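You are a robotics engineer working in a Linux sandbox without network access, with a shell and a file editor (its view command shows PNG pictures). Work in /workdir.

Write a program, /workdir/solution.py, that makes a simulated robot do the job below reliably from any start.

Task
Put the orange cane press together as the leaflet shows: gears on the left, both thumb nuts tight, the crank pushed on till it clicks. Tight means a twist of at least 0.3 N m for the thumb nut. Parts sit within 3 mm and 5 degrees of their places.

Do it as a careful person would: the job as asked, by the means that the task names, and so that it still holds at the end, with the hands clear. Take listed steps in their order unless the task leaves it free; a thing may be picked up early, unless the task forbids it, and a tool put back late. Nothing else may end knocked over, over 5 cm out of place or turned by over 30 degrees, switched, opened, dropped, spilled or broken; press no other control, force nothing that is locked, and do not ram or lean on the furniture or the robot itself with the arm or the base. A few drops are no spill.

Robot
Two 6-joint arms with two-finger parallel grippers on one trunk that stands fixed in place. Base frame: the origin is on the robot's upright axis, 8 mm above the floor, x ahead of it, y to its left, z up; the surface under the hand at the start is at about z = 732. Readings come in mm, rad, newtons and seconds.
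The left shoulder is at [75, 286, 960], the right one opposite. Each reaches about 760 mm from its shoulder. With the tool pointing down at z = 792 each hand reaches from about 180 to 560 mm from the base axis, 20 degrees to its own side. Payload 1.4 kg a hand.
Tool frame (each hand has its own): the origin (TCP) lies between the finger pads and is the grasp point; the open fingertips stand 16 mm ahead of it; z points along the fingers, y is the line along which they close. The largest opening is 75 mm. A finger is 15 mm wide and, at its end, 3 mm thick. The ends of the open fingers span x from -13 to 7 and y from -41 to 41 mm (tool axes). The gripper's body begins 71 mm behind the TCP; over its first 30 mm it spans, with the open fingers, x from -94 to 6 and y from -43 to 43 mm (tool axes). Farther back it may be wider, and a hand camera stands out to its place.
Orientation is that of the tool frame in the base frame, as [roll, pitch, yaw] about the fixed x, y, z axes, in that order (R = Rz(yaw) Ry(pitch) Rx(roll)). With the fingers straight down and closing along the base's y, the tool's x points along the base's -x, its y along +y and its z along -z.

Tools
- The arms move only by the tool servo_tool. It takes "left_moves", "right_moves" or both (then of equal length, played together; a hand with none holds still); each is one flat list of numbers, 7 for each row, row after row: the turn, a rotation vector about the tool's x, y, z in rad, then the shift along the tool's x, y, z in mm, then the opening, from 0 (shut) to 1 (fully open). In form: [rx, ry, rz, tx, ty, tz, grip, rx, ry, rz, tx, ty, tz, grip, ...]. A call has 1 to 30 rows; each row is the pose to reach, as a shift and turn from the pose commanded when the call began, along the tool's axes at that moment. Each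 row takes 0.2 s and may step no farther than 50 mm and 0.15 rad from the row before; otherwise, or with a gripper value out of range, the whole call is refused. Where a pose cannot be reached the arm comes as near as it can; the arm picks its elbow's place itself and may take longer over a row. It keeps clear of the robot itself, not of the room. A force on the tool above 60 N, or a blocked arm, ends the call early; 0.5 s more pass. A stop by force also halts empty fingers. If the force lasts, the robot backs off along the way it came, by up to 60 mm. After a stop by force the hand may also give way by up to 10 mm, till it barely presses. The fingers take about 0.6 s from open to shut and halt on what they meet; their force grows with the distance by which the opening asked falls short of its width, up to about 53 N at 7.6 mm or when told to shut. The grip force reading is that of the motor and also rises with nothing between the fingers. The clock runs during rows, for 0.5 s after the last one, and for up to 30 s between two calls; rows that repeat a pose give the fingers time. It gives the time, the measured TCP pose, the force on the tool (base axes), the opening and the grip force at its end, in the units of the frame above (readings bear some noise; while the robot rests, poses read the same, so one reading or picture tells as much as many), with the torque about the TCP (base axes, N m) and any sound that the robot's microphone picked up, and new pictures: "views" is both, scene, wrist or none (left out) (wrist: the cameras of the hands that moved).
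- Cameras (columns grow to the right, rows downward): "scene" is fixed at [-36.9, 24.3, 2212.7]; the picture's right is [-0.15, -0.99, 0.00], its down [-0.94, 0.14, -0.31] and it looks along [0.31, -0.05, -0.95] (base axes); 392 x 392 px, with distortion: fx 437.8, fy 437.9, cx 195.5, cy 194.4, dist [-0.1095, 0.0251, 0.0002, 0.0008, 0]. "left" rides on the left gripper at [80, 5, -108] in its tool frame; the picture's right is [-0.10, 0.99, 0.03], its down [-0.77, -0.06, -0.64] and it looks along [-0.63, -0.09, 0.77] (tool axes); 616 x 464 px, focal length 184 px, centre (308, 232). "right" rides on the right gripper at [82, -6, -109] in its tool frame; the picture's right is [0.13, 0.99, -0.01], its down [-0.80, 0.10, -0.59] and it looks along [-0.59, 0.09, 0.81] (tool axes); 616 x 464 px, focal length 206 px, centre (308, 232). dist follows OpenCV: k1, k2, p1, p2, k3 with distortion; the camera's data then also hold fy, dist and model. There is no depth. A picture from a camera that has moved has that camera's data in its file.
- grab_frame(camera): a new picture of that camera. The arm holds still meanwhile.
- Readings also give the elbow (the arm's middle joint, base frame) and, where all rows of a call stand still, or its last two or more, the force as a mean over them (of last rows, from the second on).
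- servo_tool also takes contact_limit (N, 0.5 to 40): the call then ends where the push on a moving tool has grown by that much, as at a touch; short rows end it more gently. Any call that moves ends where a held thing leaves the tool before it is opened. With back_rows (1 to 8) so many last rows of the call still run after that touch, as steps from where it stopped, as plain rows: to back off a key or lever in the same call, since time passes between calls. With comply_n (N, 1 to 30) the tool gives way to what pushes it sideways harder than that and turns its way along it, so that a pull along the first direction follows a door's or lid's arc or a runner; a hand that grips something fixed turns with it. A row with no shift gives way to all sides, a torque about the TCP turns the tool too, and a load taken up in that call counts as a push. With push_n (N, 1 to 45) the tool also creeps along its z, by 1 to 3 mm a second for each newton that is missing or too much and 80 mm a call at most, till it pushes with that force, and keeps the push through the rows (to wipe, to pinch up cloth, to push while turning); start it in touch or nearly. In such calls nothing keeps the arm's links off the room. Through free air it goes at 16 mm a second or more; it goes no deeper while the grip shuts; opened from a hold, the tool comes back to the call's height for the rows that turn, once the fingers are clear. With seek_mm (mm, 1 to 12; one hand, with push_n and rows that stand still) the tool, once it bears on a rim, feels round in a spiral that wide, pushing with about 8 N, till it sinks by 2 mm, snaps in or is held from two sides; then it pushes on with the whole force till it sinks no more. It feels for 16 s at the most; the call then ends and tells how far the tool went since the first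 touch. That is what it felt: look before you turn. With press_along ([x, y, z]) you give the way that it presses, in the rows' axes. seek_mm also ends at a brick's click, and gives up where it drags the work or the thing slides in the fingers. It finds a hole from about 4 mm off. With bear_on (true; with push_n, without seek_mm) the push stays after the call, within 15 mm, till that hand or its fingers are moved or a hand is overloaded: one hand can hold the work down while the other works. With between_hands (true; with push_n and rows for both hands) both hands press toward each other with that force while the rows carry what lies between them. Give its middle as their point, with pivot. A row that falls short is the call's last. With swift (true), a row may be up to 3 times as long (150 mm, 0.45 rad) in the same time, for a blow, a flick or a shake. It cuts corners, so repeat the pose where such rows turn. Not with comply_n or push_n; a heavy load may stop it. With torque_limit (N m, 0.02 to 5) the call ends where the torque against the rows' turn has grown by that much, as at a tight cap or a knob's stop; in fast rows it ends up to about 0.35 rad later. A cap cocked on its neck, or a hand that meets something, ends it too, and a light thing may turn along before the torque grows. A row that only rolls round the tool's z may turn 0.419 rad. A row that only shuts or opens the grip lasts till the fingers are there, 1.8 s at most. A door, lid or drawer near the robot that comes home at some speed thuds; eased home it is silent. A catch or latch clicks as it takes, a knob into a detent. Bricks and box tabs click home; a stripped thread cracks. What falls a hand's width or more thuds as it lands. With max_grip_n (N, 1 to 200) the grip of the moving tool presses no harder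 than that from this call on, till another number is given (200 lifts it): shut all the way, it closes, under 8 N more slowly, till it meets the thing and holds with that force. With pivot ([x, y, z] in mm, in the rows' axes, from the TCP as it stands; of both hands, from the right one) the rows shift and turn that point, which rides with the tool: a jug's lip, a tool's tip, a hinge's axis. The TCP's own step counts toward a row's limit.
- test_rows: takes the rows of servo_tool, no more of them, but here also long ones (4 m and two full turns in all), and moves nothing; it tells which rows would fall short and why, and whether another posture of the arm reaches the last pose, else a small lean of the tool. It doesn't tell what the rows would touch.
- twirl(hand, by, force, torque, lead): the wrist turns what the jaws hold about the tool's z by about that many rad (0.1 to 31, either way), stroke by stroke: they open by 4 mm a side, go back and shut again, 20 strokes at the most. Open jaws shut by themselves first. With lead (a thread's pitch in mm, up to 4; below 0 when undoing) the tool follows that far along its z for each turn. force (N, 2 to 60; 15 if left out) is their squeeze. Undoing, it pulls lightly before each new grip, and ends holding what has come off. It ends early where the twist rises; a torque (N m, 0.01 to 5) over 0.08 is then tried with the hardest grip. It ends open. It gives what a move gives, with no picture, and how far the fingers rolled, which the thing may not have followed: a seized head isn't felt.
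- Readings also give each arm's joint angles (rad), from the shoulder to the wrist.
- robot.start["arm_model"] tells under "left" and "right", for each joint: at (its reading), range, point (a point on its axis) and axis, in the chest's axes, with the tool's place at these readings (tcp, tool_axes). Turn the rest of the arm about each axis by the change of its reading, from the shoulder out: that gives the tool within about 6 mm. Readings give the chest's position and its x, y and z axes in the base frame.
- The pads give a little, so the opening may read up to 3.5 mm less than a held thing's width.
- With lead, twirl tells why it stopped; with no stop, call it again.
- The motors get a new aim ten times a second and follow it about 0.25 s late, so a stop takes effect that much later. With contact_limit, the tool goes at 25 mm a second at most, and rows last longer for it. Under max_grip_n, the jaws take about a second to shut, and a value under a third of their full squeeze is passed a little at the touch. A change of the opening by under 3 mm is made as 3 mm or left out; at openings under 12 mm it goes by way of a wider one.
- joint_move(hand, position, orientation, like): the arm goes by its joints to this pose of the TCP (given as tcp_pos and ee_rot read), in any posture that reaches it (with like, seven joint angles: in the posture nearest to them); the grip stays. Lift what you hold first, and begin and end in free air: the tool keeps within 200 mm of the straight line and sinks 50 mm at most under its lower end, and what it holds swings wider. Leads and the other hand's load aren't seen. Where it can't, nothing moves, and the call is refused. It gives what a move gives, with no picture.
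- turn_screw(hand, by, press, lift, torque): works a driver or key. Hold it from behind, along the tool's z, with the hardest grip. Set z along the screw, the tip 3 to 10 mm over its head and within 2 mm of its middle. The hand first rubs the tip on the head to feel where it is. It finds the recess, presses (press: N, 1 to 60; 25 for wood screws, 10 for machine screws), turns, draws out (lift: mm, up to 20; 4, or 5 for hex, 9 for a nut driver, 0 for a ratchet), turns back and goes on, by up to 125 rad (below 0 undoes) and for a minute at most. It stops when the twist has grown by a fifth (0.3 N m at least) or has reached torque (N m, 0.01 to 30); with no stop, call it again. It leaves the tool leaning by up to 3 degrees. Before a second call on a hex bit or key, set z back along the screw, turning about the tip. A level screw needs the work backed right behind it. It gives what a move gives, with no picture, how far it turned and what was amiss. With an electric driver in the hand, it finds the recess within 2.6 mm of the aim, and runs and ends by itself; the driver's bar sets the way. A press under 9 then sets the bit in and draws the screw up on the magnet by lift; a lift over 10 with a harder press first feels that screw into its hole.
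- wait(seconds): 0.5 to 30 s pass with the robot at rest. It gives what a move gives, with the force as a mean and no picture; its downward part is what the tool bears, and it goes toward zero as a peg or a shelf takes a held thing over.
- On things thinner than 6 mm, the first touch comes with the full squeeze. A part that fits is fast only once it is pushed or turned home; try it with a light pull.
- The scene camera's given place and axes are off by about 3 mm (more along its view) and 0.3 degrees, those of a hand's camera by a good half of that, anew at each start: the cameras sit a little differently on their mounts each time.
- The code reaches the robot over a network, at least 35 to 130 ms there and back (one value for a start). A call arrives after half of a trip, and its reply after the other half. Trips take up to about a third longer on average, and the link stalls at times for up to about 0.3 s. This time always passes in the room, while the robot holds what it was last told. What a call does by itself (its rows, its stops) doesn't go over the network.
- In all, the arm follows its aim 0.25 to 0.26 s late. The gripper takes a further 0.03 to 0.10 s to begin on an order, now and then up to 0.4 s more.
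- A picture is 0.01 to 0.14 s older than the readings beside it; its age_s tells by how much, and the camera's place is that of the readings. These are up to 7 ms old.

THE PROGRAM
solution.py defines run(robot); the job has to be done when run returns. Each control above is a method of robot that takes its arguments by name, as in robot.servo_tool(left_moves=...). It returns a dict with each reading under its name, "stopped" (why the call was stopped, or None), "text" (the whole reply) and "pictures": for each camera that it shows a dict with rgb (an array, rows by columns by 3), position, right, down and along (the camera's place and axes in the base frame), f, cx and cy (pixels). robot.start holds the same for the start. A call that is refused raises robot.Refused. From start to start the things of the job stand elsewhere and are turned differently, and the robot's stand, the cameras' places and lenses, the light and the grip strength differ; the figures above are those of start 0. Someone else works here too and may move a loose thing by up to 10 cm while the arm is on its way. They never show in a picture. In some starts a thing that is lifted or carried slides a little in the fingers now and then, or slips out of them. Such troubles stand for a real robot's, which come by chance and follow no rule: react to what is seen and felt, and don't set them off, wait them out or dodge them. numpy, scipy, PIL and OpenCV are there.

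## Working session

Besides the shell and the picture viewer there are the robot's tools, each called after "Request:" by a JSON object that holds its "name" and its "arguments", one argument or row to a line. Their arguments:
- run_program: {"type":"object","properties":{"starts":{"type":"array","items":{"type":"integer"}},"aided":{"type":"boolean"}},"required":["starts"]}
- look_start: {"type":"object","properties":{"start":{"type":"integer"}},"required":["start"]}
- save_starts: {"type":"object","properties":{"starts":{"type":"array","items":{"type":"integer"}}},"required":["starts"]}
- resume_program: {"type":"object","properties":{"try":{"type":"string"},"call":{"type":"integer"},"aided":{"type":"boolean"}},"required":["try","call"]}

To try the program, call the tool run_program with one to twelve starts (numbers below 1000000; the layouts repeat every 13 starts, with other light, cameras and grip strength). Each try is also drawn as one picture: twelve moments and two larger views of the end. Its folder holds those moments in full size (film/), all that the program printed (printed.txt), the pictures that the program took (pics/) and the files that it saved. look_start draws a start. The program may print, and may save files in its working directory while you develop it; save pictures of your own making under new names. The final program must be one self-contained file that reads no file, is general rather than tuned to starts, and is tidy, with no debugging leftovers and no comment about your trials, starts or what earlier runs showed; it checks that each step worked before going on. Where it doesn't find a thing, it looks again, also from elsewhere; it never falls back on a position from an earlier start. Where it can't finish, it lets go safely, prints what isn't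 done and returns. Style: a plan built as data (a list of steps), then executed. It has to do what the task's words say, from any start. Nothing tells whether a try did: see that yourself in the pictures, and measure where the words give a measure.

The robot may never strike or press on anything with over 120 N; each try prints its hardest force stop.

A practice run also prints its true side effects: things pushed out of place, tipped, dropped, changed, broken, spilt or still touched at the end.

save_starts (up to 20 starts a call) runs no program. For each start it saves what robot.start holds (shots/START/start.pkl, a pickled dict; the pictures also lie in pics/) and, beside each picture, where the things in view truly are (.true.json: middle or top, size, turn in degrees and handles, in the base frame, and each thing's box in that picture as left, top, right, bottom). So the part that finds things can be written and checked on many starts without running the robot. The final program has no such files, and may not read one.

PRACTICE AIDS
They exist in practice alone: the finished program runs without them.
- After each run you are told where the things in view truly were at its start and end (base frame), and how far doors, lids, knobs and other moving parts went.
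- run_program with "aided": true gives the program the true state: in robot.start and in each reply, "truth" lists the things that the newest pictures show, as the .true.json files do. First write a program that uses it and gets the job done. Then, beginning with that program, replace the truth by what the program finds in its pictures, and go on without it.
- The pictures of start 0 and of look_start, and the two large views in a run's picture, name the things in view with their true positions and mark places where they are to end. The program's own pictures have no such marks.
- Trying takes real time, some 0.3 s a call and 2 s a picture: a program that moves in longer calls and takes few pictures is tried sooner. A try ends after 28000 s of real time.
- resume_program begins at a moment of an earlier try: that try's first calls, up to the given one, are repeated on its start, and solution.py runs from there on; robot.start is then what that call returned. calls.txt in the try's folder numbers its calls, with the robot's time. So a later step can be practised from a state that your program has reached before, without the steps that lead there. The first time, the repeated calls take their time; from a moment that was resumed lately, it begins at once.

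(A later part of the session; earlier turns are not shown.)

```bash
cd /workdir && cat src/p7_hand.py; head -c 1500 dev/pans.py; echo ....; head -c 2500 dev/pans6.py; echo ...; cat dev/dv.py | head -60; python3 -c "
import json,glob
f=sorted(glob.glob('shots/0/pics/*.true.json'))[0]; print(open(f).read()[:900])"
```

```text
# ------------------------------------------------------------------------------- moving a hand

FULL_OPENING = 75
LIGHT_TOUCH = 11
MOST_BEND = 0.475
LEVERS = np.array([450, 450, 350, 250, 200, 130])
STIFFNESS = 1000 * np.array([80, 80, 80, 10, 10, 10])
ROWS_LATE = np.array([0.3, 0.3, 0.3, 1, 1, 1])
USUAL_DRAG = DEG * np.array([[-0.45, -1.25, -0.9, -0.72, -0.6, -0.6], [0.36, 1.15, 1.1, 0.65, 0.52, 0.52]])
SCATTER, LAST_SCATTER = DEG * np.array([[0.05, 0.08, 0.1, 0.07, 0.05, 0.05], [0, 0.05, 0.4, 0.1, 0.05, 0]])
JOINT_SETS = np.array(list(itertools.product((0.0, 1.0), repeat=6)))[1:]


class Setback(Exception):
    """Something did not go as meant; the step goes on from how things are now."""


def tolerance(x, y, z, degrees):
    return np.r_[x, y, z, np.ones(3) * degrees * DEG]


def paced(waypoints, mm):
    """Rows along joint waypoints that start and end gently, about `mm` apart."""
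    q = np.array(waypoints)
    along = np.r_[0, np.cumsum(norm(np.diff(q, axis=0) * LEVERS))]
    at = along[-1] * (1 - np.cos(np.linspace(0, math.pi, math.ceil(along[-1] / mm) + 2)[1:])) / 2
    return np.stack([np.interp(at, along, joint) for joint in q.T], 1)


def subdivided(side, q, longest):
    """The rows after the first, cut up where they are more than so many plain rows long, and the pieces of each."""
    T = forward(side, q)
    steps = difference(T[1:], T[:-1])
    pieces = 1 + (np.maximum(norm(steps[:, :3]) / 45, norm(steps[:, 3:]) / 0.14) / longest).astype(int)
    return np.vstack([np.linspace(a, b, n + 1)[1:] for a, b, n in zip(q, q[1:], pieces)]), pieces


class Hand(Arm):
    """Drives an arm. A joint stirs only once its aim leads by its drag (backwards, forwards).

    That drag and the `weight` of the load, which hangs at `load_point` in the tool frame, are learnt.
    Tool poses that were `tried` in a step are shunned for the rest of it.
    """

    def __init__(self, robot, side, belief):
        super().__init__(side, belief, robot.start, robot.start["pictures"][side])
        self.robot, self.aim, self.opening = robot, self.q, self.width
        self.drag, self.clicks, self.torque = USUAL_DRAG.copy(), 0, np.zeros(3)
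        self.tried = []
        self.bear(0.0)

    def bear(self, weight, point=(0, 0, 0)):
        self.weight, self.weight_variance, self.load_point = weight, (0.5 * weight)**2, shift(*point)

    def picture(self):
        return self.robot.grab_frame(camera=self.side)["pictures"][self.side]

    def rest_here(self):
        """Sets the aim to where the arm is, so that it is known again. An elbow that is stretched out is bent a little."""
        short = max(STRETCHED + 0.2 - self.q[2], 0)
        self.aim = self.q + short * np.array([0, -0.6, 1, -0.4, 0, 0])
        T = forward(self.side, self.aim)
        with contextlib.suppress(self.robot.Refused):
            self.take(self.robot.joint_move(hand=self.side, position=origin(T).tolist(), like=np.insert(self.aim, 2, 0).tolist(),
                                            orientation=Rotation.from_matrix(T[:3, :3]).as_euler("xyz").tolist()))

    def play(self, aims, openings=None, **limits):
        """Plays rows of joint aims and openings in mm. Tells whether they ran through without meeting a limit."""
        aims = np.clip(aims, np.maximum(JOINT_LOW, (-9, -9, STRETCHED + 0.15, -9, -9, -9)), JOINT_HIGH)
        aims, pieces = subdivided(self.side, np.vstack([self.aim, aims]), 1 if limits else 3)
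        openings = np.repeat(np.clip(self.opening if openings is None else openings, 0 * pieces, FULL_OPENING), pieces)
        for first in range(0, len(aims), 30):
            chunk, grip = aims[first:first + 30], openings[first:first + 30]
            rows = untwist(inv(forward(self.side, self.aim)) @ forward(self.side, chunk))
            moves = np.c_[rows[:, 3:], rows[:, :3], grip / FULL_OPENING].ravel().tolist()
            reply = self.robot.servo_tool(**{self.side + "_moves": moves}, **(limits or {"swift": True}))
            self.take(reply)
            self.aim, self.opening, self.torque = chunk[-1], grip[-1], reply[self.side + "_moment"]
            self.clicks += bool(re.search("heard.*(snap|click)", reply["text"]))
            if reply["stopped"] or "out of reach" in reply["text"]:
                self.partner.take(reply)
                self.partner.rest_here()
                self.rest_here()
                slipped = "left the tool" in reply["text"]
                if slipped and self.opening:
                    done = first + norm(chunk - self.q).argmin()
                    return self.play(aims[done:], openings[done:], **limits)
                if limits and not slipped:
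                    return False
                raise Setback(f"the {self.side} arm stopped short: {reply['stopped'] or 'out of reach'}")
        return True

    def bend(self, q, force, point):
        """The lead of the aims at which a point that rides with the tool exerts a force."""
        return force @ jacobian(self.side, q, point)[:3] / STIFFNESS

    def band(self, q):
        """The leads between which the joints stick. Their drag grows as the arm reaches out."""
        growth = 1 + np.array([0, 0.5, 0.3, 0.45, 0, 0]) * (gravity_load(q)[1] - 0.95)
        return self.drag * growth + self.bend(q, self.weight * Z, self.load_point)

    def lead(self, q, direction=0.0):
        """How far the aims should lead for joints that move this way (-1 to 1)."""
        back, forth = self.band(q)
        return (back + forth) / 2 + 0.46 * (forth - back) * direction

    def grip(self, opening):
        self.play([self.q + self.lead(self.q)] * 3, opening)

    def release(self, spare):
        """Opens the fingers by that much, and takes the aims back just as the load goes."""
        laden = self.q + self.lead(self.q)
        self.bear(0.0)
        self.play([laden] + [self.q + self.lead(self.q)] * 3, self.width + spare)

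    def aims(self, path):
        steps = np.diff([self.q, *path, path[-1]], axis=0)
        leads = [self.lead(q, np.tanh(step / (0.005 * DEG))) for q, step in zip(path, steps)]
        return path + leads + ROWS_LATE * np.vstack([(steps[:-2] + steps[1:-1]) / 2, np.zeros(6)])

    def glide(self, waypoints, mm=35, opening=None, **limits):
        self.drag = (self.drag + USUAL_DRAG) / 2
        self.play(self.aims(paced([self.q, *waypoints], mm)), opening, **limits)

    def weigh(self, before):
        """Learns the weight of the load from how the joints trail after a move through free air."""
        moved = np.abs(self.q - before) > DEG
        surplus = (self.aim - self.q - self.lead(self.q, 1.08 * np.sign(self.q - before)))[moved]
        slope = self.bend(self.q, Z, self.load_point)[moved]
        self.weight_variance /= 1 + self.weight_variance * slope @ slope / (0.3 * DEG)**2
        self.weight += self.weight_variance * slope @ surplus / (0.3 * DEG)**2

    def line(self, *poses):
        """Joint waypoints for straight ways between tool poses."""
        return list(self.joints(np.vstack([between(A, B, 8) for A, B in zip(poses, poses[1:])])))

    def slide(self, *poses, mm=12):
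        self.glide(self.line(self.pose(), *poses), mm)

    def feel(self, poses):
        """Follows tool poses row by row, but stops at a light touch."""
        return self.play(self.aims(self.joints(np.array(poses))), contact_limit=LIGHT_TOUCH)

    def rub(self, poses, press, **limits):
        """Follows tool poses while the fingertips press down."""
        path = self.joints(np.vstack([poses, poses[-1:]]))
        return self.play(self.aims(path) + [self.bend(q, -press * Z, shift(z=PAD)) for q in path], **limits)

    def rake(self, tool, way, press):
        """Brings the fingertips down to a tool pose, draws them along a way and lifts them."""
        self.feel(between(self.pose(), tool, 4))
        self.rub(np.vstack([[tool] * 3, between(tool, raised(tool, way), 5)]), press)
        self.slide(raised(tool, way + 50 * Z))

    def push(self, force, point):
        """Exerts a force, and no torque, at a point that rides with the tool."""
        way = np.linalg.solve(jacobian(self.side, self.q, point), np.r_[force, 0, 0, 0])
        bend = self.bend(self.q, force, point)
        self.play([self.q + self.lead(self.q, np.tanh(600 * way)) + bend / max(1, np.abs(bend).max() / MOST_BEND)] * 3)

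    def arc(self, direction, point):
        """The one of the two shoulder joints that moves a point most nearly this way, as joint turns and way for each mm."""
        motion = jacobian(self.side, self.q, point)[:3, :2].T
        joint = np.abs(unit(motion) @ direction).argmax()
        return np.eye(6)[joint] / (motion[joint] @ direction), motion[joint] / (motion[joint] @ direction)

    def swing(self, turns):
        """Turns joints slowly while the others stick, which is the truest move the arm can make."""
        return self.play(self.aims(np.linspace(self.q, self.q + turns, 9)[1:]), contact_limit=LIGHT_TOUCH)

    def pulse(self, turns):
        """Turns some joints a little by a short push past their drag."""
        q, direction = self.q, np.sign(turns)
        which, yielding = ((direction > 0).astype(int), np.arange(6)), np.array([0.6, 1.3, 1.2, 0.8, 0.5, 0.5])
        push = q + np.where(direction, self.band(q)[which] + turns / yielding, self.lead(q))
        self.play([push, push, q + turns + self.lead(q)])
        gone = (self.q - q) * direction
        missing = (np.abs(turns) - gone) / yielding * np.where(gone > 0.04 * DEG, 0.6, 1.0)
        self.drag[which] += direction * np.clip(missing, -0.4 * DEG, 0.3 * DEG)

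    def settle(self, goal, within, point=np.eye(4), axes=np.eye(4), tries=8):
        """Brings a frame that rides with the tool to a goal, within a tolerance along the given axes."""
        weigh, drag = np.kron(np.eye(2), inv(axes[:3, :3])) / within[:, None], self.drag.copy()
        for left in range(tries, -1, -1):
            error = weigh @ difference(goal, self.pose() @ point)
            miss = np.abs(error).max()
            if miss < 1 or not left:
                self.drag = self.drag if miss < 2 else (self.drag + 2 * drag) / 3
                return miss
            J = weigh @ jacobian(self.side, self.q, point)
            used = J.T * JOINT_SETS[:, :, None]
            turns = np.linalg.solve(used @ used.swapaxes(1, 2) + spread(0.15 * norm(J.T)), used @ error[:, None])[..., 0]
            scatter = JOINT_SETS * norm(J.T) * np.hypot(SCATTER + LAST_SCATTER / left**2, 0.15 * turns)
            self.pulse(np.clip(turns[np.hypot(norm(turns @ J.T - error), norm(scatter)).argmin()], -2 * DEG, 2 * DEG))
"pan inspections against the truth"
from dv import *
import re
for d in sorted(x for a in sys.argv[1:] for x in glob.glob(f'/workdir/runs/{a}*')):
    try: L,A=pickle.load(open(d+'/L.pkl','rb'))
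    except: continue
    last={}; T={}
    for l in L:
        g={}
        for x in l[3].get('truth') or (): g.setdefault(x['name'],[]).append(x)
        if 'juice pan' in g and l[1]=='grab_frame': T[l[0]]=g['juice pan'][0]
        for k,v in g.items():
            if len(v)>=len(last.get(k,())): last[k]=v
    if 'top plate' not in last or last['top plate'][0]['centre'][2]<850: continue
    B=np.array([x['centre'] for k in last if 'bearing' in k for x in last[k]]); c=B.mean(0); u=np.linalg.svd((B-c)[:,:2])[2][0]; u*=np.sign(u[1]); R=np.array([[u[1],-u[0]],u])
    c=(c+np.mean([x['centre'] for x in last['thumb nut']],0))/2
    txt=open(d+'/log.txt').read().split('] left brass')[0]
    for b in re.split(r'\n\[\d+\] juice pan t=[^\n]*',txt):
        m=re.findall(r'\[(\d+)\] tried (\S+) frame \S+ moved \[([^\]]*)\]',b)
        if not m or 'locate' not in b: 
            tl=re.findall(r'tilt ([\d.]+)/',b); st=re.findall(r'settle \S+ \[([^\]]*)\]',b)[-1:]; continue
        E=np.array([[float(v) for v in x[2].split()] for x in m]); p=T.get(int(m[0][0]))
        if p: print(d[-12:-9],d[-3:],tl[-1:],(R@(p['centre']-c)[:2]).round(1),p['tilt'],'ry',E[:,4],'mean',E.mean(0).round(1)[[0,1,2,4]],'NG'*('did not get' in b)+'M'*('missed' in b))
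....
from rp import *
C=pickle.load(open('pans3.pkl','rb'))+[('049_start234',87,[90,94,99,104],np.array([24,1]),4)]
for run,s,ns,xy,tilt in [c for c in C if len(c[2])==4 and (c[0][:3] in('055','049') or c[4])][int(sys.argv[1])::2]:
    w,st,at,N=replay(run,s); W=w.world; t=W.find(PAN)[0]; seat=W.sized(st.seat); rows=[]
    places = raised(seat, np.vstack([np.arange(0, st.entry, 7)[:, None] * st.direction, *st.astray]))
    for n in ns:
        at(n); h=[h for h in w.hands if h.side==N[n][2]['camera']][0]
        W.locate([w.look(h,t)],t,places,lambda _:spread(st.slack)); rows.append(difference(t.place.value,seat))
    m=np.median(rows,0); print(run[:3],run[-3:],s,xy,tilt,(m*np.repeat([1,1/DEG],3)).round(1),np.flatnonzero(np.abs(m/st.within)>1),flush=True)
...
import types,io,press,pickle,glob,time,sys,os
os.environ['OPENBLAS_NUM_THREADS']='1'
from press import *
np.set_printoptions(precision=2,suppress=True,linewidth=200)
def draw(view,items,sc=2,crop=None,size=None,up=True):
    im=cv2.resize((255*(view.rgb[...,::-1]/255.)**0.8).astype(np.uint8),None,fx=sc,fy=sc,interpolation=cv2.INTER_CUBIC); first=None
    for k,it in enumerate(items):
        sh,T=it[:2]; C=inv(view.pose())@T; e=sh.edges_seen(origin(inv(C)),2000); P=apply(C,e[:,0])
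        if len(it)>2 and isinstance(it[2],list): P=P[in_sight(np.zeros(3),P,it[2])]
        uv=view.project(P); uv=uv[(P[:,2]>10)&view.contains(uv)]
        if first is None: first=uv
        for p in uv: cv2.circle(im,tuple(np.round(((p+.5)*sc-.5)*16).astype(int)),12,(255,0,255) if k==0 else (255,255,0),-1,cv2.LINE_AA,4)
    if crop and len(first):
        c=(first.min(0)+first.max(0))/2; r=max((first.max(0)-first.min(0)).max()/2+crop,25)
        im=cv2.warpAffine(im,np.array([[1,0,(r-c[0])*sc],[0,1,(r-c[1])*sc]]),(int(2*r*sc),)*2)
    if size: im=cv2.resize(im,size,interpolation=cv2.INTER_AREA)
    return np.ascontiguousarray(im[::-1,::-1]) if view.distortion is None and up else im
def mont(ims,cols,f='/workdir/pics/m.png'):
    ims=list(ims)
    while len(ims)%cols: ims.append(ims[0]*0)
    cv2.imwrite(f,np.vstack([np.hstack(ims[i:i+cols]) for i in range(0,len(ims),cols)]))
def label(im,t): cv2.putText(im,t,(3,14),0,.5,(0,0,0),3); cv2.putText(im,t,(3,14),0,.5,(0,255,255),1); return im
def centre(w,t): return apply(w.body(t),[t.kind.shape.centre])[0]
def terr(w,t,truth):
    c=centre(w,t); m=[x for x in truth if t.kind.name in x['name']]
    if not m: return None,None
    x=min(m,key=lambda x:norm(c-x['centre'])); return c-x['centre'],(heading(t.pose())/DEG-x['yaw']+45)%90-45

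class Pk(pickle.Pickler):
    def persistent_id(s,o):
        if isinstance(o,Kind): return o.name
        if isinstance(o,types.SimpleNamespace) or type(o).__name__=='Proxy': return 'robot'
def save(o,f): Pk(open(f,'wb')).dump(o)
def load(f,robot=None):
    u=pickle.Unpickler(open(f,'rb')); K={k.name:k for k in vars(press).values() if isinstance(k,Kind)}; K['robot']=robot
    class U(pickle.Unpickler):
        def persistent_load(s,n): return K[n]
    o=U(open(f,'rb')).load(); w=o[0] if isinstance(o,tuple) else o; W=getattr(w,'world',w)
    if not hasattr(W.arms[0],'partner'):
        W.arms[0].partner,W.arms[1].partner=W.arms[::-1]
        for a in W.arms: a.tried=[]
        for t in W.things: t.home=t.grip=None
        if W is not w: w.out=[w.busy] if w.busy else []
    if not hasattr(W,'trust'): W.trust=np.ones(AREA_X.shape)
    for t in W.things:
        if not hasattr(t,'doubt'): t.doubt=-40*t.pose()[2,2]
        if not hasattr(t,'amiss'): t.amiss=False; t.overshoot=0.
        if not hasattr(t,'refits'): t.refits=0; t.last_hold=None
    return o
def loadpic(f):
    import json
    d=json.load(open(f[:-4]+'.json')); d['rgb']=np.ascontiguousarray(cv2.imread(f)[...,::-1]); return d

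def heading(T):
    return math.atan2(T[1, 0], T[0, 0])
{"time_s": 0.0, "things": [{"name": "juice pan", "centre": [320.0, -429.0, 743.0], "size": [90.0, 106.0, 23.0], "yaw": 139.0, "tilt": 0, "foot_top_z": [732.0, 755.0], "box": [71, 155, 136, 209]}, {"name": "brass bearing", "centre": [380.0, 180.0, 742.0], "size": [24.0, 38.0, 21.0], "yaw": 132.0, "tilt": 0, "foot_top_z": [732.0, 753.0], "box": [359, 170, 380, 192]}, {"name": "brass bearing", "centre": [427.0, 296.0, 742.0], "size": [24.0, 38.0, 21.0], "yaw": -20.0, "tilt": 0, "foot_top_z": [732.0, 753.0], "box": [407, 186, 431, 203]}, {"name": "white bearing", "centre": [366.0, 323.0, 754.0], "size": [24.0, 38.0, 45.0], "yaw": -145.0, "tilt": 0, "foot_top_z": [732.0, 776.0], "box": [427, 155, 462, 185]}, {"name": "white bearing", "centre": [362.0, -39.0, 754.0], "size": [24.0, 38.0, 45.0], "yaw": 85.0, "tilt": 0, "foot_top_z": [732.0, 776.0], "box": [262, 173, 279, 198]}, {"name": "black 
```

```bash
cd /workdir && cat src/p3_vision.py; cat runs/073_start530/pics/1132_right.json
```

```text
# --------------------------------------------------------------------------------------- vision

RANDOM = np.random.default_rng(0)


def ramp(values, no, yes):
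    """-1 at `no` and before it, +1 at `yes` and beyond it."""
    return np.clip((values - no) / (yes - no), 0, 1) * 2 - 1


def sample(image, uv):
    """The image's values at the places uv (rows of pixel pairs); zero outside of it."""
    return cv2.remap(image, np.clip(uv, -9, 9999).astype(np.float32), None, cv2.INTER_LINEAR)


class View:
    """One picture with its lens. `pose` is a function, as the camera's place is learnt over time."""

    def __init__(self, picture, pose, unknowns, blockers):
        self.rgb, self.pose, self.unknowns, self.blockers = picture["rgb"], pose, unknowns, blockers
        self.focal = np.array([picture["f"], picture.get("fy", picture["f"])])
        self.centre = np.array([picture["cx"], picture["cy"]]) - 0.5
        self.distortion = picture.get("dist")
        self.size = self.rgb.shape[:2]
        fine = cv2.resize(np.sqrt(self.rgb.astype(np.float32) + 8) * 16, None, fx=2, fy=2, interpolation=cv2.INTER_CUBIC)
        self.fine = fine = cv2.GaussianBlur(fine, (0, 0), 1.0)
        gx, gy = cv2.Sobel(fine, -1, 1, 0, scale=0.25), cv2.Sobel(fine, -1, 0, 1, scale=0.25)
        self.tensor = np.dstack([(gx * gx - gy * gy).mean(2), 2 * (gx * gy).mean(2)])
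        self.grain = math.sqrt(np.median(norm(self.tensor[::7, ::7])))
        self.faint = 2.0 + 2.5 * self.grain
        self.edge_maps, self.colour_maps = {}, {}

    def project(self, points):
        p = points[..., :2] / np.maximum(points[..., 2:], 1)
        if self.distortion is not None:
            k1, k2, p1, p2, k3 = self.distortion
            x, y = p[..., 0], p[..., 1]
            r = np.minimum(x * x + y * y, 1.5)
            gain = 1 + r * (k1 + r * (k2 + r * k3))
            p = np.stack([x * gain + 2 * p1 * x * y + p2 * (r + 2 * x * x),
                          y * gain + 2 * p2 * x * y + p1 * (r + 2 * y * y)], -1)
        return p * self.focal + self.centre

    def contains(self, uv):
        return ((uv > 2) & (uv < np.array(self.size[::-1]) - 3)).all(-1)

    def cover(self, bodies):
        """The pixels that these (shape, pose) pairs fill."""
        mask = np.zeros(self.size, np.uint8)
        to_camera = inv(self.pose())
        for shape, T in bodies:
            for hull in shape.hulls:
                points = apply(to_camera @ T, hull.points)
                ahead, behind = points[points[:, 2] >= 5], points[points[:, 2] < 5, None]
                cuts = ahead + (behind - ahead) * (5 - ahead[:, 2:]) / (behind - ahead)[..., 2:]
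                if len(ahead):
                    uv = self.project(np.vstack([ahead, cuts.reshape(-1, 3)]))
                    cv2.fillConvexPoly(mask, cv2.convexHull(np.clip(uv, -2e4, 2e4).round().astype(np.int32)), 1)
        return mask

    def learn_colours(self, table):
        """Rates each pixel for each colour, against the grey of the pixels that should be table."""
        level = np.log(cv2.GaussianBlur(self.rgb.astype(np.float32), (0, 0), 0.6) + 10)
        small, table = level[2::4, 2::4], table[2::4, 2::4] > 0
        if table.sum() < 50:
            table = small.mean(2) > np.median(small)
        warmth = small[..., 0] - small[..., 2]
        table &= np.abs(warmth - np.percentile(warmth[table], 30, method="nearest")) < 0.12
        local = np.median(small[table], 0)
        for limit, reach in ((0.5, 14), (0.2, 7)):
            weight = (table & (np.abs((small - local).mean(2)) < limit)).astype(np.float32)
            total, share = (cv2.GaussianBlur(a, (0, 0), reach) for a in (weight[..., None] * small, weight))
            local = (total + 0.01 * local) / (share[..., None] + 0.01)
        r, g, b = np.moveaxis(level - cv2.resize(local, self.size[::-1]), 2, 0)
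        light = (r + g + b) / 3
        warm, red = ramp(r - b, 0.25, 0.6), ramp((r - g) / np.maximum(r - b, 0.1), 0.5, 0.7)
        tint = np.maximum(np.abs(r - b), np.abs(r - g))
        rough = np.sqrt(cv2.resize(norm(self.tensor), self.size[::-1], interpolation=cv2.INTER_AREA)) / self.faint
        maps = {"warm": warm, "red": np.minimum(warm, red), "yellow": np.minimum(warm, -red),
                "green": ramp(g - np.maximum(r, b), 0.05, 0.25), "blue": ramp(b - np.maximum(r, g), 0.1, 0.35),
                "dark": np.minimum(ramp(light, -0.25, -0.6), ramp(tint, 0.9, 0.5)),
                "white": np.min([ramp(light, -0.9, -0.45), ramp(tint, 0.7, 0.35),
                                 np.maximum(ramp(light, -0.1, 0.25), ramp(r - b, -0.04, 0.09))], 0),
                "print": ramp(cv2.GaussianBlur(rough, (0, 0), 3), 0.6, 1.6),
                "table": np.min([ramp(np.abs(light), 0.3, 0.08), ramp(tint, 0.25, 0.08), ramp(rough, 2.0, 0.8)], 0)}
        self.colour_maps = {name: np.round(127 * (rating + 1)).astype(np.uint8) for name, rating in maps.items()}

    def colour(self, name, uv):
        return sample(self.colour_maps[name], uv) / 127 - 1

    def edge_map(self, blur):
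        """Thinned edges as vectors of twice their normal's angle, spread over `blur` pixels."""
        if blur not in self.edge_maps:
            tensor = cv2.resize(self.tensor, self.size[::-1], interpolation=cv2.INTER_AREA)
            power = norm(tensor) + 1e-6
            thinned = tensor * ((power / cv2.dilate(power, np.ones((3, 3))))**2 / (power + self.faint**2))[..., None]
            self.edge_maps[blur] = cv2.GaussianBlur(thinned, (0, 0), blur) * math.hypot(1.1, 1.5 * blur)
        return self.edge_maps[blur]

    def edge_pixels(self, C, edges):
        """Places, unit normals and lengths in the picture of edge pieces with the pose C in the camera."""
        uv = self.project(apply(C, edges[:, 0]))
        along = self.project(apply(C, edges[:, 0] + 0.1 * edges[:, 1])) - uv
        return uv, unit(along[:, ::-1] * (-1, 1)), 10 * norm(along)

    def nearest_edges(self, uv, normals, reach):
        """Distance to the likeliest edge along each normal, and how clear that edge is (0 to 1)."""
        steps = np.arange(-reach - 1, reach + 1.01, 0.5)
        across = (uv[:, None] + steps[:, None] * normals[:, None]) * 2 + 0.5
        profile = np.mean([sample(self.fine, across + normals[:, None, ::-1] * (k, -k)) for k in np.linspace(-4.8, 4.8, 5)], 0)
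        parallel = np.maximum((unit(sample(self.tensor, across[:, 1:-1])) * doubled(normals)[:, None]).sum(2), 0)
        strength = norm(profile[:, 2:] - profile[:, :-2]) / math.sqrt(3)
        before, at, after, steps = strength[:, :-2], strength[:, 1:-1], strength[:, 2:], steps[2:-2]
        clear = ((at >= before) & (at > after)) * parallel[:, 1:-1]**2 * at**2 / (at**2 + (0.6 + self.grain)**2)
        best = np.arange(len(uv)), (clear * at**0.3 * np.exp(-(steps / reach)**2)).argmax(1)
        before, at, after, clear = before[best], at[best], after[best], clear[best]
        return steps[best[1]] + 0.25 * (clear > 0) * (before - after) / np.minimum(before - 2 * at + after, -1e-6), clear


def doubled(normals):
    return np.stack([normals[..., 0]**2 - normals[..., 1]**2, 2 * normals[..., 0] * normals[..., 1]], -1)


def in_sight(eye, points, bodies):
    """Which points no body hides from the eye. Bodies are (shape, pose, margin)."""
    free = np.ones(len(points), bool)
    rays, lengths = unit(points - eye), norm(points - eye)
    for shape, T, margin in bodies:
        middle = apply(T, [shape.centre])[0] - eye
        passing = norm(middle - np.clip(rays @ middle, 0, lengths)[:, None] * rays)
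        i = np.flatnonzero(free & (passing < 1.1 * shape.radius + 2 * margin))
        if len(i):
            local = apply(inv(T), np.vstack([eye, points[i]]))
            free[i] = ~shape.hides(local[0], local[1:], margin)
    return free


class Outline:
    """What a view should show of a shape near one pose. It rates poses near that one."""

    def __init__(self, view, shape, C, bodies=(), most=150, open_pixels=None):
        self.view, self.open_pixels = view, open_pixels
        eye = origin(inv(C))
        edges, (points, squarely, colours) = shape.edges_seen(eye, most), shape.faces_seen(eye, 80)
        _, normals, lengths = view.edge_pixels(C, edges)
        shown, tinted = (in_sight(np.zeros(3), apply(C, p), bodies) & (apply(C, p)[:, 2] > 20) for p in (edges[:, 0], points))
        lengths = np.minimum(lengths, 3 * np.median(lengths)) * edges[:, 4, 2] if len(edges) else lengths
        self.edges, self.normals = edges[shown], doubled(normals[shown])
        self.length = lengths.sum() + 1e-9
        self.edge_weights = lengths[shown] / self.length
        self.points, self.colours = points[tinted], colours[tinted]
        self.point_weights = squarely[tinted] / (squarely.sum() + 1e-9)
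        self.pixels_per_mm = view.focal[0] / max(30, apply(C, [shape.centre])[0, 2])

    def usable(self, uv):
        return self.view.contains(uv) * (1 if self.open_pixels is None else sample(self.open_pixels, uv))

    def share(self, C):
        """The part of the outline that is in sight."""
        if len(self.edges) < 8:
            return 0.0
        return float(self.usable(self.view.project(apply(C[None], self.edges[:, 0])))[0] @ self.edge_weights)

    def rate(self, poses, blur):
        """Evidence for each pose in the camera: about 1 if all fits, below 0 if little does."""
        if len(self.edges) < 8:
            return np.zeros(len(poses))
        uv = self.view.project(apply(poses, self.edges[:, 0]))
        match = np.clip((sample(self.view.edge_map(blur), uv) * self.normals).sum(2), 0, 1)
        return ((1.6 * match - 0.2) * self.usable(uv)) @ self.edge_weights + 0.5 * self.rate_colours(poses, 0.3)

    def rate_colours(self, poses, par):
        rating = np.zeros(len(poses))
        for name in np.unique(self.colours):
            uv = self.view.project(apply(poses, self.points[self.colours == name]))
            rating += ((self.view.colour(name, uv) - par) * self.usable(uv)) @ self.point_weights[self.colours == name]
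        return rating

    def hits(self, C):
        """The pixels along the outline, and how well each lies on an edge."""
        uv, normals, _ = self.view.edge_pixels(C, self.edges)
        offsets, clear = self.view.nearest_edges(uv, normals, 1.5)
        slack = self.edges[:, 4, 1] * self.pixels_per_mm
        return uv, clear * np.exp(-offsets**2 / (1.6 + 2 * slack**2)) * self.usable(uv[None])[0]

    def verdict(self, C, shaded=False):
        """The part of the outline that lies right on edges, less a share for wrong colours, which tell less in shade."""
        fault = (0.15 if shaded else 0.3) * min(self.rate_colours(C[None], 0)[0], 0)
        return (self.hits(C)[1] @ self.edge_weights + fault) / (self.share(C) + 0.03)


def blur_for(pixels):
    return 4 if pixels > 9 else 2 if pixels > 3 else 1


def search(rate, covariance, reach, count=300):
    """The twist with the best rating, found by drawing from a Gaussian that narrows round the best.

    `rate` takes twists and their scatter in mm; `reach` turns rad into mm.
    """
    root = np.linalg.cholesky(covariance + 1e-12 * np.eye(6))
    scatter = norm(norm(root) * np.repeat([1, reach / 2], 3))
    draws = np.vstack([np.zeros(6), 1.3 * RANDOM.normal(size=(2 * count, 6))])
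    for width in (0.5, 0.3, 0.17, 0.1, 0.05):
        merit = rate(draws @ root.T, 2 * width * scatter) - 0.004 * norm(draws)**2
        best = draws[np.argsort(-merit)[:max(2, int(count * width / 8))]]
        draws = np.vstack([best, best[RANDOM.integers(len(best), size=count)] + width * RANDOM.normal(size=(count, 6))])
    return root @ best[0]


def fit_edges(view, edges, C, start, prior, reaches=(3, 3, 2, 2, 1.5, 1.5)):
    """Refines a twist and a change of scale on the edges; gives them with their covariance."""
    def posed(v):
        return C @ twist(v[:6]) @ scaling(1 + v[6])

    v, stiffness = start, inv(prior)
    for reach in reaches:
        uv, normals, lengths = view.edge_pixels(posed(v), edges)
        offsets, clear = view.nearest_edges(uv, normals, reach)
        moved = view.project(apply(np.array([posed(v + 1e-5 * e) for e in np.eye(7)]), edges[:, 0]))
        slope = ((moved - uv) * normals).sum(2) / 1e-5
        slack = edges[:, 4, 1] * view.focal[0] / apply(posed(v), edges[:, 0])[:, 2]
        weights = clear * view.contains(uv) * np.minimum(lengths, 6) / 8 / ((0.15 * reach + 0.2)**2 + slack**2)
        weights /= 1 + offsets**2 / ((0.3 * reach)**2 + slack**2)
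        covariance = inv(stiffness + slope * weights @ slope.T)
        v = v + covariance @ (slope @ (weights * offsets) - stiffness @ v)
    return v, covariance
{"position": [387.0, -217.6, 1024.6], "right": [-0.1082, 0.9941, 0.0024], "down": [0.5469, 0.0575, 0.8352], "along": [0.8302, 0.0917, -0.5498], "f": 194.4, "cx": 308.0, "cy": 232.0, "age_s": 0.049}
```

```bash
cd /workdir && cat src/p6_world.py; cat src/p5_filter.py
```

```text
# ------------------------------------------------------------------------------------ the world

UNSEEN, FAINT, LIKELY, FAIR, SURE = -1.0, 0.2, 0.36, 0.4, 0.55
NO_DOUBT = -40
CELL = 4
AREA_X, AREA_Y = np.meshgrid(np.arange(120, 1040, CELL), np.arange(-700, 700, CELL), indexing="ij")
TABLE_MIDDLE = dark_shape(50, box((260, 760), 480, (-1, 0)))


def overall(ratings):
    return np.mean([rating for rating in ratings if rating > UNSEEN] or UNSEEN)


def depth_in(region):
    """How far each cell lies inside the region."""
    return CELL * cv2.distanceTransform(region.astype(np.uint8), cv2.DIST_L2, 5)


def around(T, radius):
    return np.hypot(AREA_X - T[0, 3], AREA_Y - T[1, 3]) < radius


def cell(points):
    """Column and row of points in the maps of the table."""
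    return (points[..., 1::-1] - (AREA_Y[0, 0], AREA_X[0, 0])) / CELL


def stencil(points):
    """A filter that answers where the plan of these points is filled and its surroundings are not."""
    half = int(np.abs(points[:, :2]).max() / CELL) + 7
    cells = np.round(points[:, 1::-1] / CELL).astype(np.int32) + half
    filled = np.zeros((2 * half + 1,) * 2)
    filled[cells[:, 1], cells[:, 0]] = 1
    around = np.abs(depth_in(1 - cv2.fillConvexPoly(0 * filled, cv2.convexHull(cells), 1)) - 14) < 7
    return filled / filled.sum() - 0.8 * around / around.sum()


class World:
    """All that is known of the table, the things on it and the arms.

    The map `odds` tells where parts are likely to lie, and `trust` is lowered where the pictures have misled or may do so.
    """

    def __init__(self, belief, arms, scene_picture):
        self.belief, self.arms = belief, arms
        self.table = Table(belief)
        self.size = belief.add([1.0], spread(0.04))
        self.scene_camera = belief.add(camera_pose(scene_picture), twist_spread((2.5, 2.5, 5), 0.3 * DEG))
        self.things, self.frame = [], None
        self.table_top = np.ones(AREA_X.shape, np.uint8)
        self.odds, self.trust = np.ones(AREA_X.shape), np.ones(AREA_X.shape)

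    @property
    def scale(self):
        return self.size.value[0]

    def sized(self, T, power=1):
        """A pose of the design at the size of this press."""
        return scaling(self.scale**power) @ T @ scaling(self.scale**-power)

    def resize(self, kind):
        return scaling(self.scale if kind.scaled else 1)

    def body(self, thing):
        return thing.pose() @ self.resize(thing.kind)

    def scene_view(self, picture):
        stances = [(arm, arm.q, arm.width) for arm in self.arms]

        def blockers():
            return [(SHELF, np.eye(4), 5)] + [(shape, T, 10) for arm, q, width in stances for shape, T in arm.bodies(q, width)]

        return self.coloured(View(picture, lambda: self.scene_camera.value, [self.scene_camera], blockers))

    def hand_view(self, arm, picture):
        return self.coloured(arm.view(picture))

    def coloured(self, view):
        view.learn_colours(view.cover([(TABLE_MIDDLE, self.table.pose())]) & self.open_pixels(view))
        return view

    def open_pixels(self, view):
        """The pixels that neither the robot nor a known thing fills."""
        bodies = [body[:2] for body in view.blockers()] + [(thing.kind.bulk, self.body(thing)) for thing in self.things]
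        return 1 - cv2.dilate(view.cover(bodies), np.ones((3, 3)))

    def blockers(self, view, subject):
        """What may hide the subject, as (shape, pose in the camera, margin)."""
        things = [(thing.kind.shape, self.body(thing), 0.3) for thing in self.things if thing is not subject]
        return [(shape, inv(view.pose()) @ T, margin) for shape, T, margin in view.blockers() + things]

    def observe(self, view, thing, least=LIKELY):
        """Fits a thing to a view and gives the fit's rating. Learns from the fit if it is at least that good."""
        def in_camera():
            return inv(view.pose()) @ thing.pose()

        shape, C, resize, bodies = thing.kind.shape, in_camera(), scaling(self.scale), self.blockers(view, thing)
        outline = Outline(view, shape, C @ resize, bodies, 250)
        if outline.share(C @ resize) < 0.12:
            return UNSEEN
        slope = self.belief.slope(lambda: np.r_[untwist(inv(C) @ in_camera()), math.log(self.scale)],
                                  view.unknowns + thing.unknowns() + [self.size])
        prior = slope @ self.belief.covariance @ slope.T + spread([0.1 + 0.15 / outline.pixels_per_mm] * 3,
                                                                  [0.15 / shape.radius] * 3, 0.3 / shape.radius / outline.pixels_per_mm)
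        rough = search(lambda v, mm: outline.rate(C @ twist(v) @ resize, blur_for(mm * outline.pixels_per_mm)),
                       prior[:6, :6], shape.radius)
        edges = Outline(view, shape, C @ twist(rough) @ resize, bodies, 900).edges * np.array([self.scale] * 2 + [1] * 3)[:, None]
        if len(edges) < 12:
            return UNSEEN
        change, posterior = fit_edges(view, edges, C, np.r_[rough, 0], prior)
        fitted = C @ twist(change[:6]) @ scaling(self.scale * (1 + change[6]))
        outline = Outline(view, shape, fitted, bodies, 400)
        if change @ inv(prior) @ change > 60 or not outline.share(fitted):
            return 0.0
        rating = outline.verdict(fitted, shaded=thing.carrier in self.arms)
        if rating >= least:
            self.belief.learn(slope, prior, change, posterior)
        return rating

    def slid(self, views, thing, slack):
        """The twist of a thing, within about the slack, that suits all the views together."""
        outlines, poses = [], [inv(view.pose()) @ thing.pose() for view in views]
        for view, C in zip(views, poses):
            outlines.append(Outline(view, thing.kind.shape, C @ scaling(self.scale), self.blockers(view, thing), 200))

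        def rate(twists, mm):
            return sum(outline.rate(C @ twist(twists) @ scaling(self.scale), blur_for(mm * outline.pixels_per_mm))
                       for outline, C in zip(outlines, poses))

        return twist(search(rate, slack, thing.kind.shape.radius, 500))

    def best_fit(self, views, thing, allow, always=0):
        """Fits a thing after allowing for multiples of some error; a larger one has to pay by a better rating.

        Those over `always` are tried only in doubt. Tells whether any fit was good.
        """
        start, best, found = self.belief.state(), -np.inf, None
        for multiple, price in ((0, 0.0), (8, 0.035), (18, 0.07)):
            if multiple <= always or UNSEEN < best < SURE:
                self.belief.restore(start)
                allow(multiple)
                ratings = [self.observe(view, thing, FAIR) for view in views]
                if overall(ratings) - price > best:
                    best, found = overall(ratings) - price, self.belief.state() if max(ratings) >= FAIR else None
        self.belief.restore(found or start)
        return found is not None

    def track(self, views, thing, slack):
        """Fits a thing that may have slid."""
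        def allow(multiple):
            if multiple:
                thing.place.value = thing.place.value @ self.slid(views, thing, multiple**2 * slack)
            self.belief.loosen(thing.place, (9 if multiple else 1) * slack)

        return self.best_fit(views, thing, allow, 8)

    def case_for_flip(self, view, thing):
        """How many pixels of edge speak for a thing being the other way up, going by the edges that only one way shows."""
        pixels, gains = [], []
        for flip in (thing.kind.flip, np.eye(4)):
            C = inv(view.pose()) @ self.body(thing) @ flip
            outline = Outline(view, thing.kind.shape, C, self.blockers(view, thing), 5000)
            if not outline.share(C):
                return 0.0
            uv, hits = outline.hits(C)
            pixels.append(uv)
            gains.append((hits - 0.25) * outline.edge_weights * outline.length)
        apart = norm(pixels[0][:, None] - pixels[1]) > 2.5
        return gains[0] @ apart.all(1) - gains[1] @ apart.all(0)

    def proves_flipped(self, view, thing):
        """Adds a view to the doubt about which way up a thing is. Tells whether it is now taken to be the other way."""
        if thing.kind.flip is None:
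            return False
        doubt = thing.doubt + self.case_for_flip(view, thing)
        thing.doubt = max(-abs(doubt), NO_DOUBT)
        if doubt > 0:
            flip = self.sized(thing.kind.flip)
            place = thing.place.value @ flip
            if thing.carrier is self.table:
                place[2, 3] -= apply(place, self.scale * thing.kind.shape.corners)[:, 2].min()
                self.belief.reset(thing.place, place, self.lying(place))
            else:
                thing.home, thing.grip = thing.home @ flip, flip @ thing.grip
                self.belief.reset(thing.place, place, twist_spread(1.5, 0.03))
        return doubt > 0

    def take_bearings(self, view, arm):
        """Learns where an arm is from how its camera sees the frame."""
        self.best_fit([view], self.frame, lambda multiple: self.belief.loosen(arm.offsets, spread([0.06 * DEG * multiple] * 6)))

    def top_view(self, views, masks, colour, height):
        """How much the views agree that the colour is there, for each cell at a height over the table."""
        cells = np.dstack([AREA_X, AREA_Y, np.full(AREA_X.shape, height)])
        total, count = 0.0, 0.3
        for view, mask in zip(views, masks):
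            points = apply(inv(view.pose()) @ self.table.pose(), cells)
            uv = view.project(points)
            seen = sample(mask, uv) * (points[..., 2] > 50)
            total += seen * (1 - view.colour("table", uv) if colour == "other" else 1 + view.colour(colour, uv)) / 2
            count += seen
        return total / count

    def find_table_top(self, views):
        """The table top is its large patches of grey with the gaps closed; the leaflet hides a far corner.

        Its dim parts may be missed, so parts are looked for beyond it too.
        """
        grey = self.top_view(views, [self.open_pixels(view) for view in views], "table", 0) > 0.45
        grey = cv2.morphologyEx(grey.astype(np.uint8), cv2.MORPH_OPEN, np.ones((7, 7)))
        _, patches = cv2.connectedComponents(grey)
        sizes = grey * np.bincount(patches.ravel())[patches]
        near = patches[(depth_in(sizes < sizes.max()) < 160) & (sizes > (100 / CELL)**2)]
        grey = np.isin(patches, near).astype(np.uint8)
        hull = cv2.fillConvexPoly(0 * grey, cv2.convexHull(cv2.findNonZero(grey)), 1)
        far = AREA_X > origin(self.frame.pose())[0]
        self.table_top = hull & (~far | (depth_in(depth_in(1 - grey) < 150) > 160))
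        in_reach = np.any([around(shift(*arm_base(side)), 820) for side in SIDES], 0) & (far | (hull > 0))
        self.odds = in_reach * np.where(depth_in(self.table_top) < 25, 0.65, 1)
        leaflet = self.discover(views, LEAFLET, (depth_in(1 - self.table_top) > 40) & far)
        if leaflet:
            self.trust[depth_in(1 - self.footprint(leaflet)) < 45] *= 0.7

    def footprint(self, thing):
        corners = cell(apply(self.body(thing), thing.kind.bulk.corners)).round().astype(np.int32)
        return cv2.fillConvexPoly(np.zeros(AREA_X.shape, np.uint8), cv2.convexHull(corners), 1)

    def likely_places(self, views, masks, kind, trust, rests):
        """(merit, trust, pose) of the places at which the plan of a thing matches the top views, best first."""
        found = []
        for rest in map(self.sized, rests):
            shape, T = kind.shape, rest @ self.resize(kind)
            points, _, colours = shape.faces
            layers = [("other", shape.skin)] + [(name, points[colours == name]) for name in np.setdiff1d(colours, PLAIN)]
            layers = [(name, apply(T, points)[apply(T, points)[:, 2] < 60]) for name, points in layers]
            tops = [self.top_view(views, masks, name, points[:, 2].mean()) for name, points in layers]
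            for yaw in np.arange(0, max(kind.period, 0.1), 15 * DEG) - kind.period / 2:
                merit = (trust > 0) * np.mean([cv2.filter2D(top, -1, stencil(apply(turn("z", yaw), points)))
                                               for top, (_, points) in zip(tops, layers)], 0)
                peaks = trust * merit * (merit == cv2.dilate(merit, np.ones((13, 13))))
                for i in zip(*np.unravel_index(np.argpartition(-peaks, 4, axis=None)[:4], peaks.shape)):
                    if peaks[i] > 0:
                        found.append((merit[i], trust[i], shift(AREA_X[i], AREA_Y[i]) @ turn("z", yaw) @ rest))
        return sorted(found, key=lambda place: -place[0] * place[1])

    def sightings(self, views, masks, kind, T):
        """(outline, pose in the camera, weight) for each view that should show a thing at the pose T on the table."""
        shape, seen = kind.shape, []
        for view, mask in zip(views, masks):
            C = inv(view.pose()) @ self.table.pose() @ T @ self.resize(kind)
            middle = apply(C, [shape.centre])
            if middle[0, 2] > 50 and (shape.radius > 150 or view.contains(view.project(middle))[0]):
                outline = Outline(view, shape, C, (), 100, mask)
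                seen.append((outline, C, min(1, 2 * outline.pixels_per_mm)))
        whole = 0.3 + sum(weight * (0.25 + 0.75 * outline.share(C)) for outline, C, weight in seen)
        return [(outline, C, weight / whole) for outline, C, weight in seen]

    def rater(self, views, masks, kind, T):
        """A function that rates twists of the pose T, about the table's axes, in all views."""
        seen, rest = self.sightings(views, masks, kind, T), shift(*-origin(T)) @ T @ self.resize(kind)

        def rate(twists, mm):
            return sum((weight * outline.rate(C @ inv(rest) @ twist(twists) @ rest, blur_for(mm * outline.pixels_per_mm))
                        for outline, C, weight in seen), np.zeros(len(twists)))

        return rate

    def best_place(self, views, kind, trust, rests):
        """The rating and the pose of what looks most like a thing of this kind that isn't known yet.

        Faint edges count as well if they fit closely, as a white thing in glare shows no others.
        The rating is weighed with the map of trust; it is below 0 if there is not even a faint likeness.
        """
        masks = [self.open_pixels(view) for view in views]
        slack = 3 + 0.04 * kind.shape.radius
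        best, place = -np.inf, None
        for count, (merit, trusted, T) in enumerate(self.likely_places(views, masks, kind, trust, rests)):
            if count >= (20 if best > SURE else 80):
                break
            T = displaced(T, search(self.rater(views, masks, kind, T), spread(slack, slack, 0, 0, 0, 0.1), kind.shape.radius, 60))
            seen = [(outline, C, weight) for outline, C, weight in self.sightings(views, masks, kind, T) if outline.share(C)]
            bold = sum(weight * outline.rate(C[None], 1)[0] for outline, C, weight in seen)
            faint = sum(weight * outline.share(C) * outline.verdict(C) for outline, C, weight in seen)
            rating = merit / 2 + max(bold, 1.6 * faint - 0.2)
            rating = trusted * rating if rating > FAINT else rating - FAINT
            if rating > best:
                best, place = rating, T
        return best, place

    def discover(self, views, kind, trust, least=0, rests=None):
        rating, place = self.best_place(views, kind, trust, rests or kind.rests)
        if rating <= least:
            return None
        self.things.append(Thing(kind, self.table, self.belief.add(place, self.lying(place))))
        return self.things[-1]

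    def locate(self, views, thing, places, covariance):
        """Fits a thing to the views at each of these places and keeps the best one; the first is favoured."""
        def tried(place, least=np.inf):
            self.belief.reset(thing.place, place, covariance(place))
            return overall([self.observe(view, thing, least) for view in views])

        ratings = [tried(place) + 0.06 * (k == 0) for k, place in enumerate(places)]
        return tried(places[np.argmax(ratings) if max(ratings) >= LIKELY else 0], LIKELY)

    def confirm(self, view, thing):
        """Looks for a thing at its place and, if in doubt, around it. Gives the rating of the better find."""
        kind, old = thing.kind, thing.place.value
        self.belief.loosen(thing.place, self.lying(old, 3, 0.08))
        rating = UNSEEN if thing.has_fallen else self.observe(view, thing, SURE)
        if rating < SURE:
            self.things.remove(thing)
            places = [self.best_place([view], kind, around(old, 130), [rest])[1] for rest in kind.rests + kind.falls]
            self.things.append(thing)
            rating = self.locate([view], thing, [old] + [place for place in places if place is not None], self.lying)
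            thing.doubt *= round(old[:3, 2] @ thing.place.value[:3, 2])
        if rating >= LIKELY:
            self.proves_flipped(view, thing)
        return rating

    def loose_things(self):
        return [thing for thing in self.things if thing.kind.grips and thing.carrier is self.table]

    def distrust(self, T, factor):
        self.trust[around(T, 30)] *= factor

    def forget(self, thing):
        self.things.remove(thing)
        self.belief.remove(thing.place)

    def hand_over(self, thing, carrier, place, covariance):
        thing.carrier = carrier
        self.belief.reset(thing.place, place, covariance)

    def find(self, kind):
        return [thing for thing in self.things if thing.kind is kind]

    def find_rest(self, views):
        """The rollers hide most of their rest, so it is looked for beside each of them."""
        masks = [self.open_pixels(view) for view in views]
        places = [roller.place.value @ shift(side * REST_SPACING, 0, -roller.place.value[2, 3])
                  for roller in self.find(GREEN) + self.find(BLUE) for side in (-1, 1)]
        if places:
            place = max(places, key=lambda T: self.rater(views, masks, REST, T)(np.zeros((1, 6)), 8)[0])
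            self.things.append(Thing(REST, self.table, self.belief.add(place, self.lying(place))))

    @staticmethod
    def lying(T, mm=5.0, rad=0.12):
        """Covariance of a thing that lies on the table at about the pose T."""
        return twist_spread((mm, mm, mm * (0.04 + 0.006 * T[2, 3])), (rad / 40, rad / 40, rad), inv(T) @ shift(*origin(T)))
# ----------------------------------------------------------------------------------- the filter

class Unknown:
    """A vector or a pose that the filter estimates."""

    def __init__(self, value):
        self.value = np.array(value, float)
        self.size = 6 if self.value.ndim == 2 else len(self.value)

    def changed(self, by):
        return self.value @ twist(by) if self.value.ndim == 2 else self.value + by


def spread(*sigmas):
    return np.diag(np.square(np.hstack(sigmas), dtype=float))


def twist_spread(mm, rad, about=np.eye(4)):
    """Covariance of a twist whose standard deviations are given in the frame `about`."""
    R = about[:3, :3]
    carry = np.block([[R, np.cross(origin(about), R.T).T], [np.zeros((3, 3)), R]])
    return carry @ spread(np.ones(3) * mm, np.ones(3) * rad) @ carry.T


class Filter:
    """A Kalman filter over a changing set of unknowns."""

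    def __init__(self):
        self.owners = []
        self.covariance = np.zeros((0, 0))

    def rows(self, unknown):
        return np.array([owner is unknown for owner in self.owners])

    def add(self, value, covariance, like=None, likeness=0.0):
        """A new unknown; with `like`, it is that share of another one plus noise of the covariance."""
        unknown = Unknown(value)
        grow = np.eye(len(self.owners) + unknown.size, len(self.owners))
        if like is not None:
            grow[len(self.owners):, self.rows(like)] = likeness * np.eye(unknown.size)
        self.covariance = grow @ self.covariance @ grow.T
        self.owners += [unknown] * unknown.size
        self.loosen(unknown, covariance)
        return unknown

    def remove(self, unknown):
        kept = ~self.rows(unknown)
        self.covariance = self.covariance[np.ix_(kept, kept)]
        self.owners = [owner for owner in self.owners if owner is not unknown]

    def loosen(self, unknown, covariance):
        rows = self.rows(unknown)
        self.covariance[np.ix_(rows, rows)] += covariance

    def reset(self, unknown, value, covariance):
        rows = self.rows(unknown)
        unknown.value = value
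        self.covariance[rows] = self.covariance[:, rows] = 0
        self.loosen(unknown, covariance)

    def state(self):
        return self.covariance.copy(), {unknown: unknown.value for unknown in self.owners}

    def restore(self, state):
        self.covariance = state[0].copy()
        for unknown, value in state[1].items():
            unknown.value = value

    def slope(self, measure, unknowns):
        """How a measure changes with all that is estimated, given the unknowns it depends on."""
        level = measure()
        slope = np.zeros((len(level), len(self.owners)))
        for unknown in set(unknowns):
            value = unknown.value
            for column, step in zip(np.flatnonzero(self.rows(unknown)), 1e-5 * np.eye(unknown.size)):
                unknown.value = unknown.changed(step)
                slope[:, column] = (measure() - level) / 1e-5
                unknown.value = value
        return slope

    def learn(self, slope, prior, change, posterior):
        """Takes in that a measure with this prior covariance was found changed, with that posterior."""
        gain = self.covariance @ slope.T @ inv(prior)
        self.covariance -= gain @ (prior - posterior) @ gain.T
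        self.covariance = (self.covariance + self.covariance.T) / 2
        for unknown in set(self.owners):
            unknown.value = unknown.changed((gain @ change)[self.rows(unknown)])


class Thing:
    """A thing on its carrier: the table, the frame or a hand.

    It was last taken from `home` by `grip`, and left in the frame from `last_hold`.
    `doubt` sums up what speaks for its being the other way up.
    """

    def __init__(self, kind, carrier, place):
        self.kind, self.carrier, self.place = kind, carrier, place
        self.fitted = self.amiss = self.has_fallen = False
        self.refits, self.doubt = 0, 0.0
        self.home = self.grip = self.last_hold = None

    def pose(self):
        return self.carrier.pose() @ self.place.value

    def unknowns(self):
        return self.carrier.unknowns() + [self.place]


class Table:
    def __init__(self, belief):
        self.height = belief.add([738.0], spread(10))

    def pose(self):
        return shift(z=self.height.value[0])

    def unknowns(self):
        return [self.height]


def camera_pose(picture):
    T = shift(*picture["position"])
    u, _, vt = np.linalg.svd(np.array([picture["right"], picture["down"], picture["along"]]).T)
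    T[:3, :3] = u @ vt
    return T


def gravity_load(q):
    """The joints' loads by the arm's own weight, in proportion."""
    slope = q[..., 1] + q[..., 2] - math.pi / 2
    wrist = 1.25 * np.cos(slope + q[..., 3]) * (0.074 + 0.06 * np.sin(q[..., 4]))
    elbow = wrist + 0.55 * np.cos(slope) + 0.135 * np.sin(slope)
    return np.stack(np.broadcast_arrays(0, elbow + 1.05 * np.sin(q[..., 1]), elbow, wrist, 0, 0), -1)


class Arm:
    """Where an arm truly is, given its readings: the joints are off, sag, and the tool sits askew.

    What that leaves unexplained is `stray`; it holds near the pose of the last picture and fades with the way.
    """
    STRAY = twist_spread(1.0, 0.3 * DEG)

    def __init__(self, side, belief, reading, picture):
        self.side, self.belief, self.partner = side, belief, None
        self.take(reading)
        self.offsets = belief.add(np.zeros(6), spread([0.025] * 6))
        self.sag = belief.add(np.zeros(6), spread(0, 0.015, 0.015, 0.03, 0, 0))
        self.skew = belief.add(np.eye(4), twist_spread(2, 0.035))
        self.lens = lens = inv(forward(side, self.q)) @ camera_pose(picture)
        self.bracket = belief.add(lens, twist_spread(1.3, 0.2 * DEG))
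        self.stray, self.stray_q, self.old_strays = belief.add(np.zeros(6), self.STRAY), self.q, []
        stalk_end = apply(lens, box(5, 5, (-18, -8)))
        self.camera_shape = dark_shape(8, apply(lens, box(13, 13, (-24, 1))), np.vstack([stalk_end, box((-20, -15), 5, (-123, -112))]))

    def take(self, reading):
        T = shift(*reading[self.side + "_tcp_pos"])
        T[:3, :3] = Rotation.from_euler("xyz", reading[self.side + "_ee_rot"]).as_matrix()
        self.q = refined(self.side, np.delete(reading[self.side + "_joint angles"], 2), T)
        self.width = reading[self.side + "_gripper_width"]

    def likeness(self, q):
        return np.exp(-norm((q - self.stray_q) * (1, 1, 1, 0.5, 0.5, 0.3)) / 0.5)

    def true_joints(self, q):
        return q + self.offsets.value + self.sag.value * gravity_load(q)

    def tool_error(self, q):
        return self.skew.value @ twist(self.likeness(q)[..., None] * self.stray.value)

    def pose(self, q=None):
        q = self.q if q is None else q
        return forward(self.side, self.true_joints(q)) @ self.tool_error(q)

    def joints(self, T, rounds=3):
        """The readings at which the tool truly has the pose T."""
        q = inverse(self.side, T)
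        for _ in range(rounds):
            q = inverse(self.side, T @ inv(self.tool_error(q))) + q - self.true_joints(q)
        return q

    def unknowns(self):
        return [self.offsets, self.sag, self.skew, self.stray]

    def bodies(self, q, width):
        tool = self.pose(q)
        return [(gripper_shape(round(width)), tool), (self.camera_shape, tool),
                *zip(LINK_SHAPES, links(self.side, self.true_joints(q)))]

    def forget_views(self):
        while self.old_strays:
            self.belief.remove(self.old_strays.pop())

    def view(self, picture):
        """The view of a picture that this hand's camera has just taken."""
        self.q = refined(self.side, self.q, camera_pose(picture) @ inv(self.lens))
        self.old_strays.append(self.stray)
        q, width, q_other, width_other = self.q, self.width, self.partner.q, self.partner.width
        likeness = min(self.likeness(q), 0.97)
        stray = self.belief.add(likeness * self.stray.value, (1 - likeness**2) * self.STRAY, self.stray, likeness)
        self.stray, self.stray_q = stray, q

        def tool():
            return forward(self.side, self.true_joints(q)) @ self.skew.value @ twist(stray.value)

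        def blockers():
            others = [(*body, margin) for body, margin in zip(self.partner.bodies(q_other, width_other), (2, 8, 8, 8, 8))]
            return [(gripper_shape(round(width)), tool(), 1.5), (SHELF, np.eye(4), 5)] + others

        return View(picture, lambda: tool() @ self.bracket.value, self.unknowns() + [self.bracket], blockers)
```

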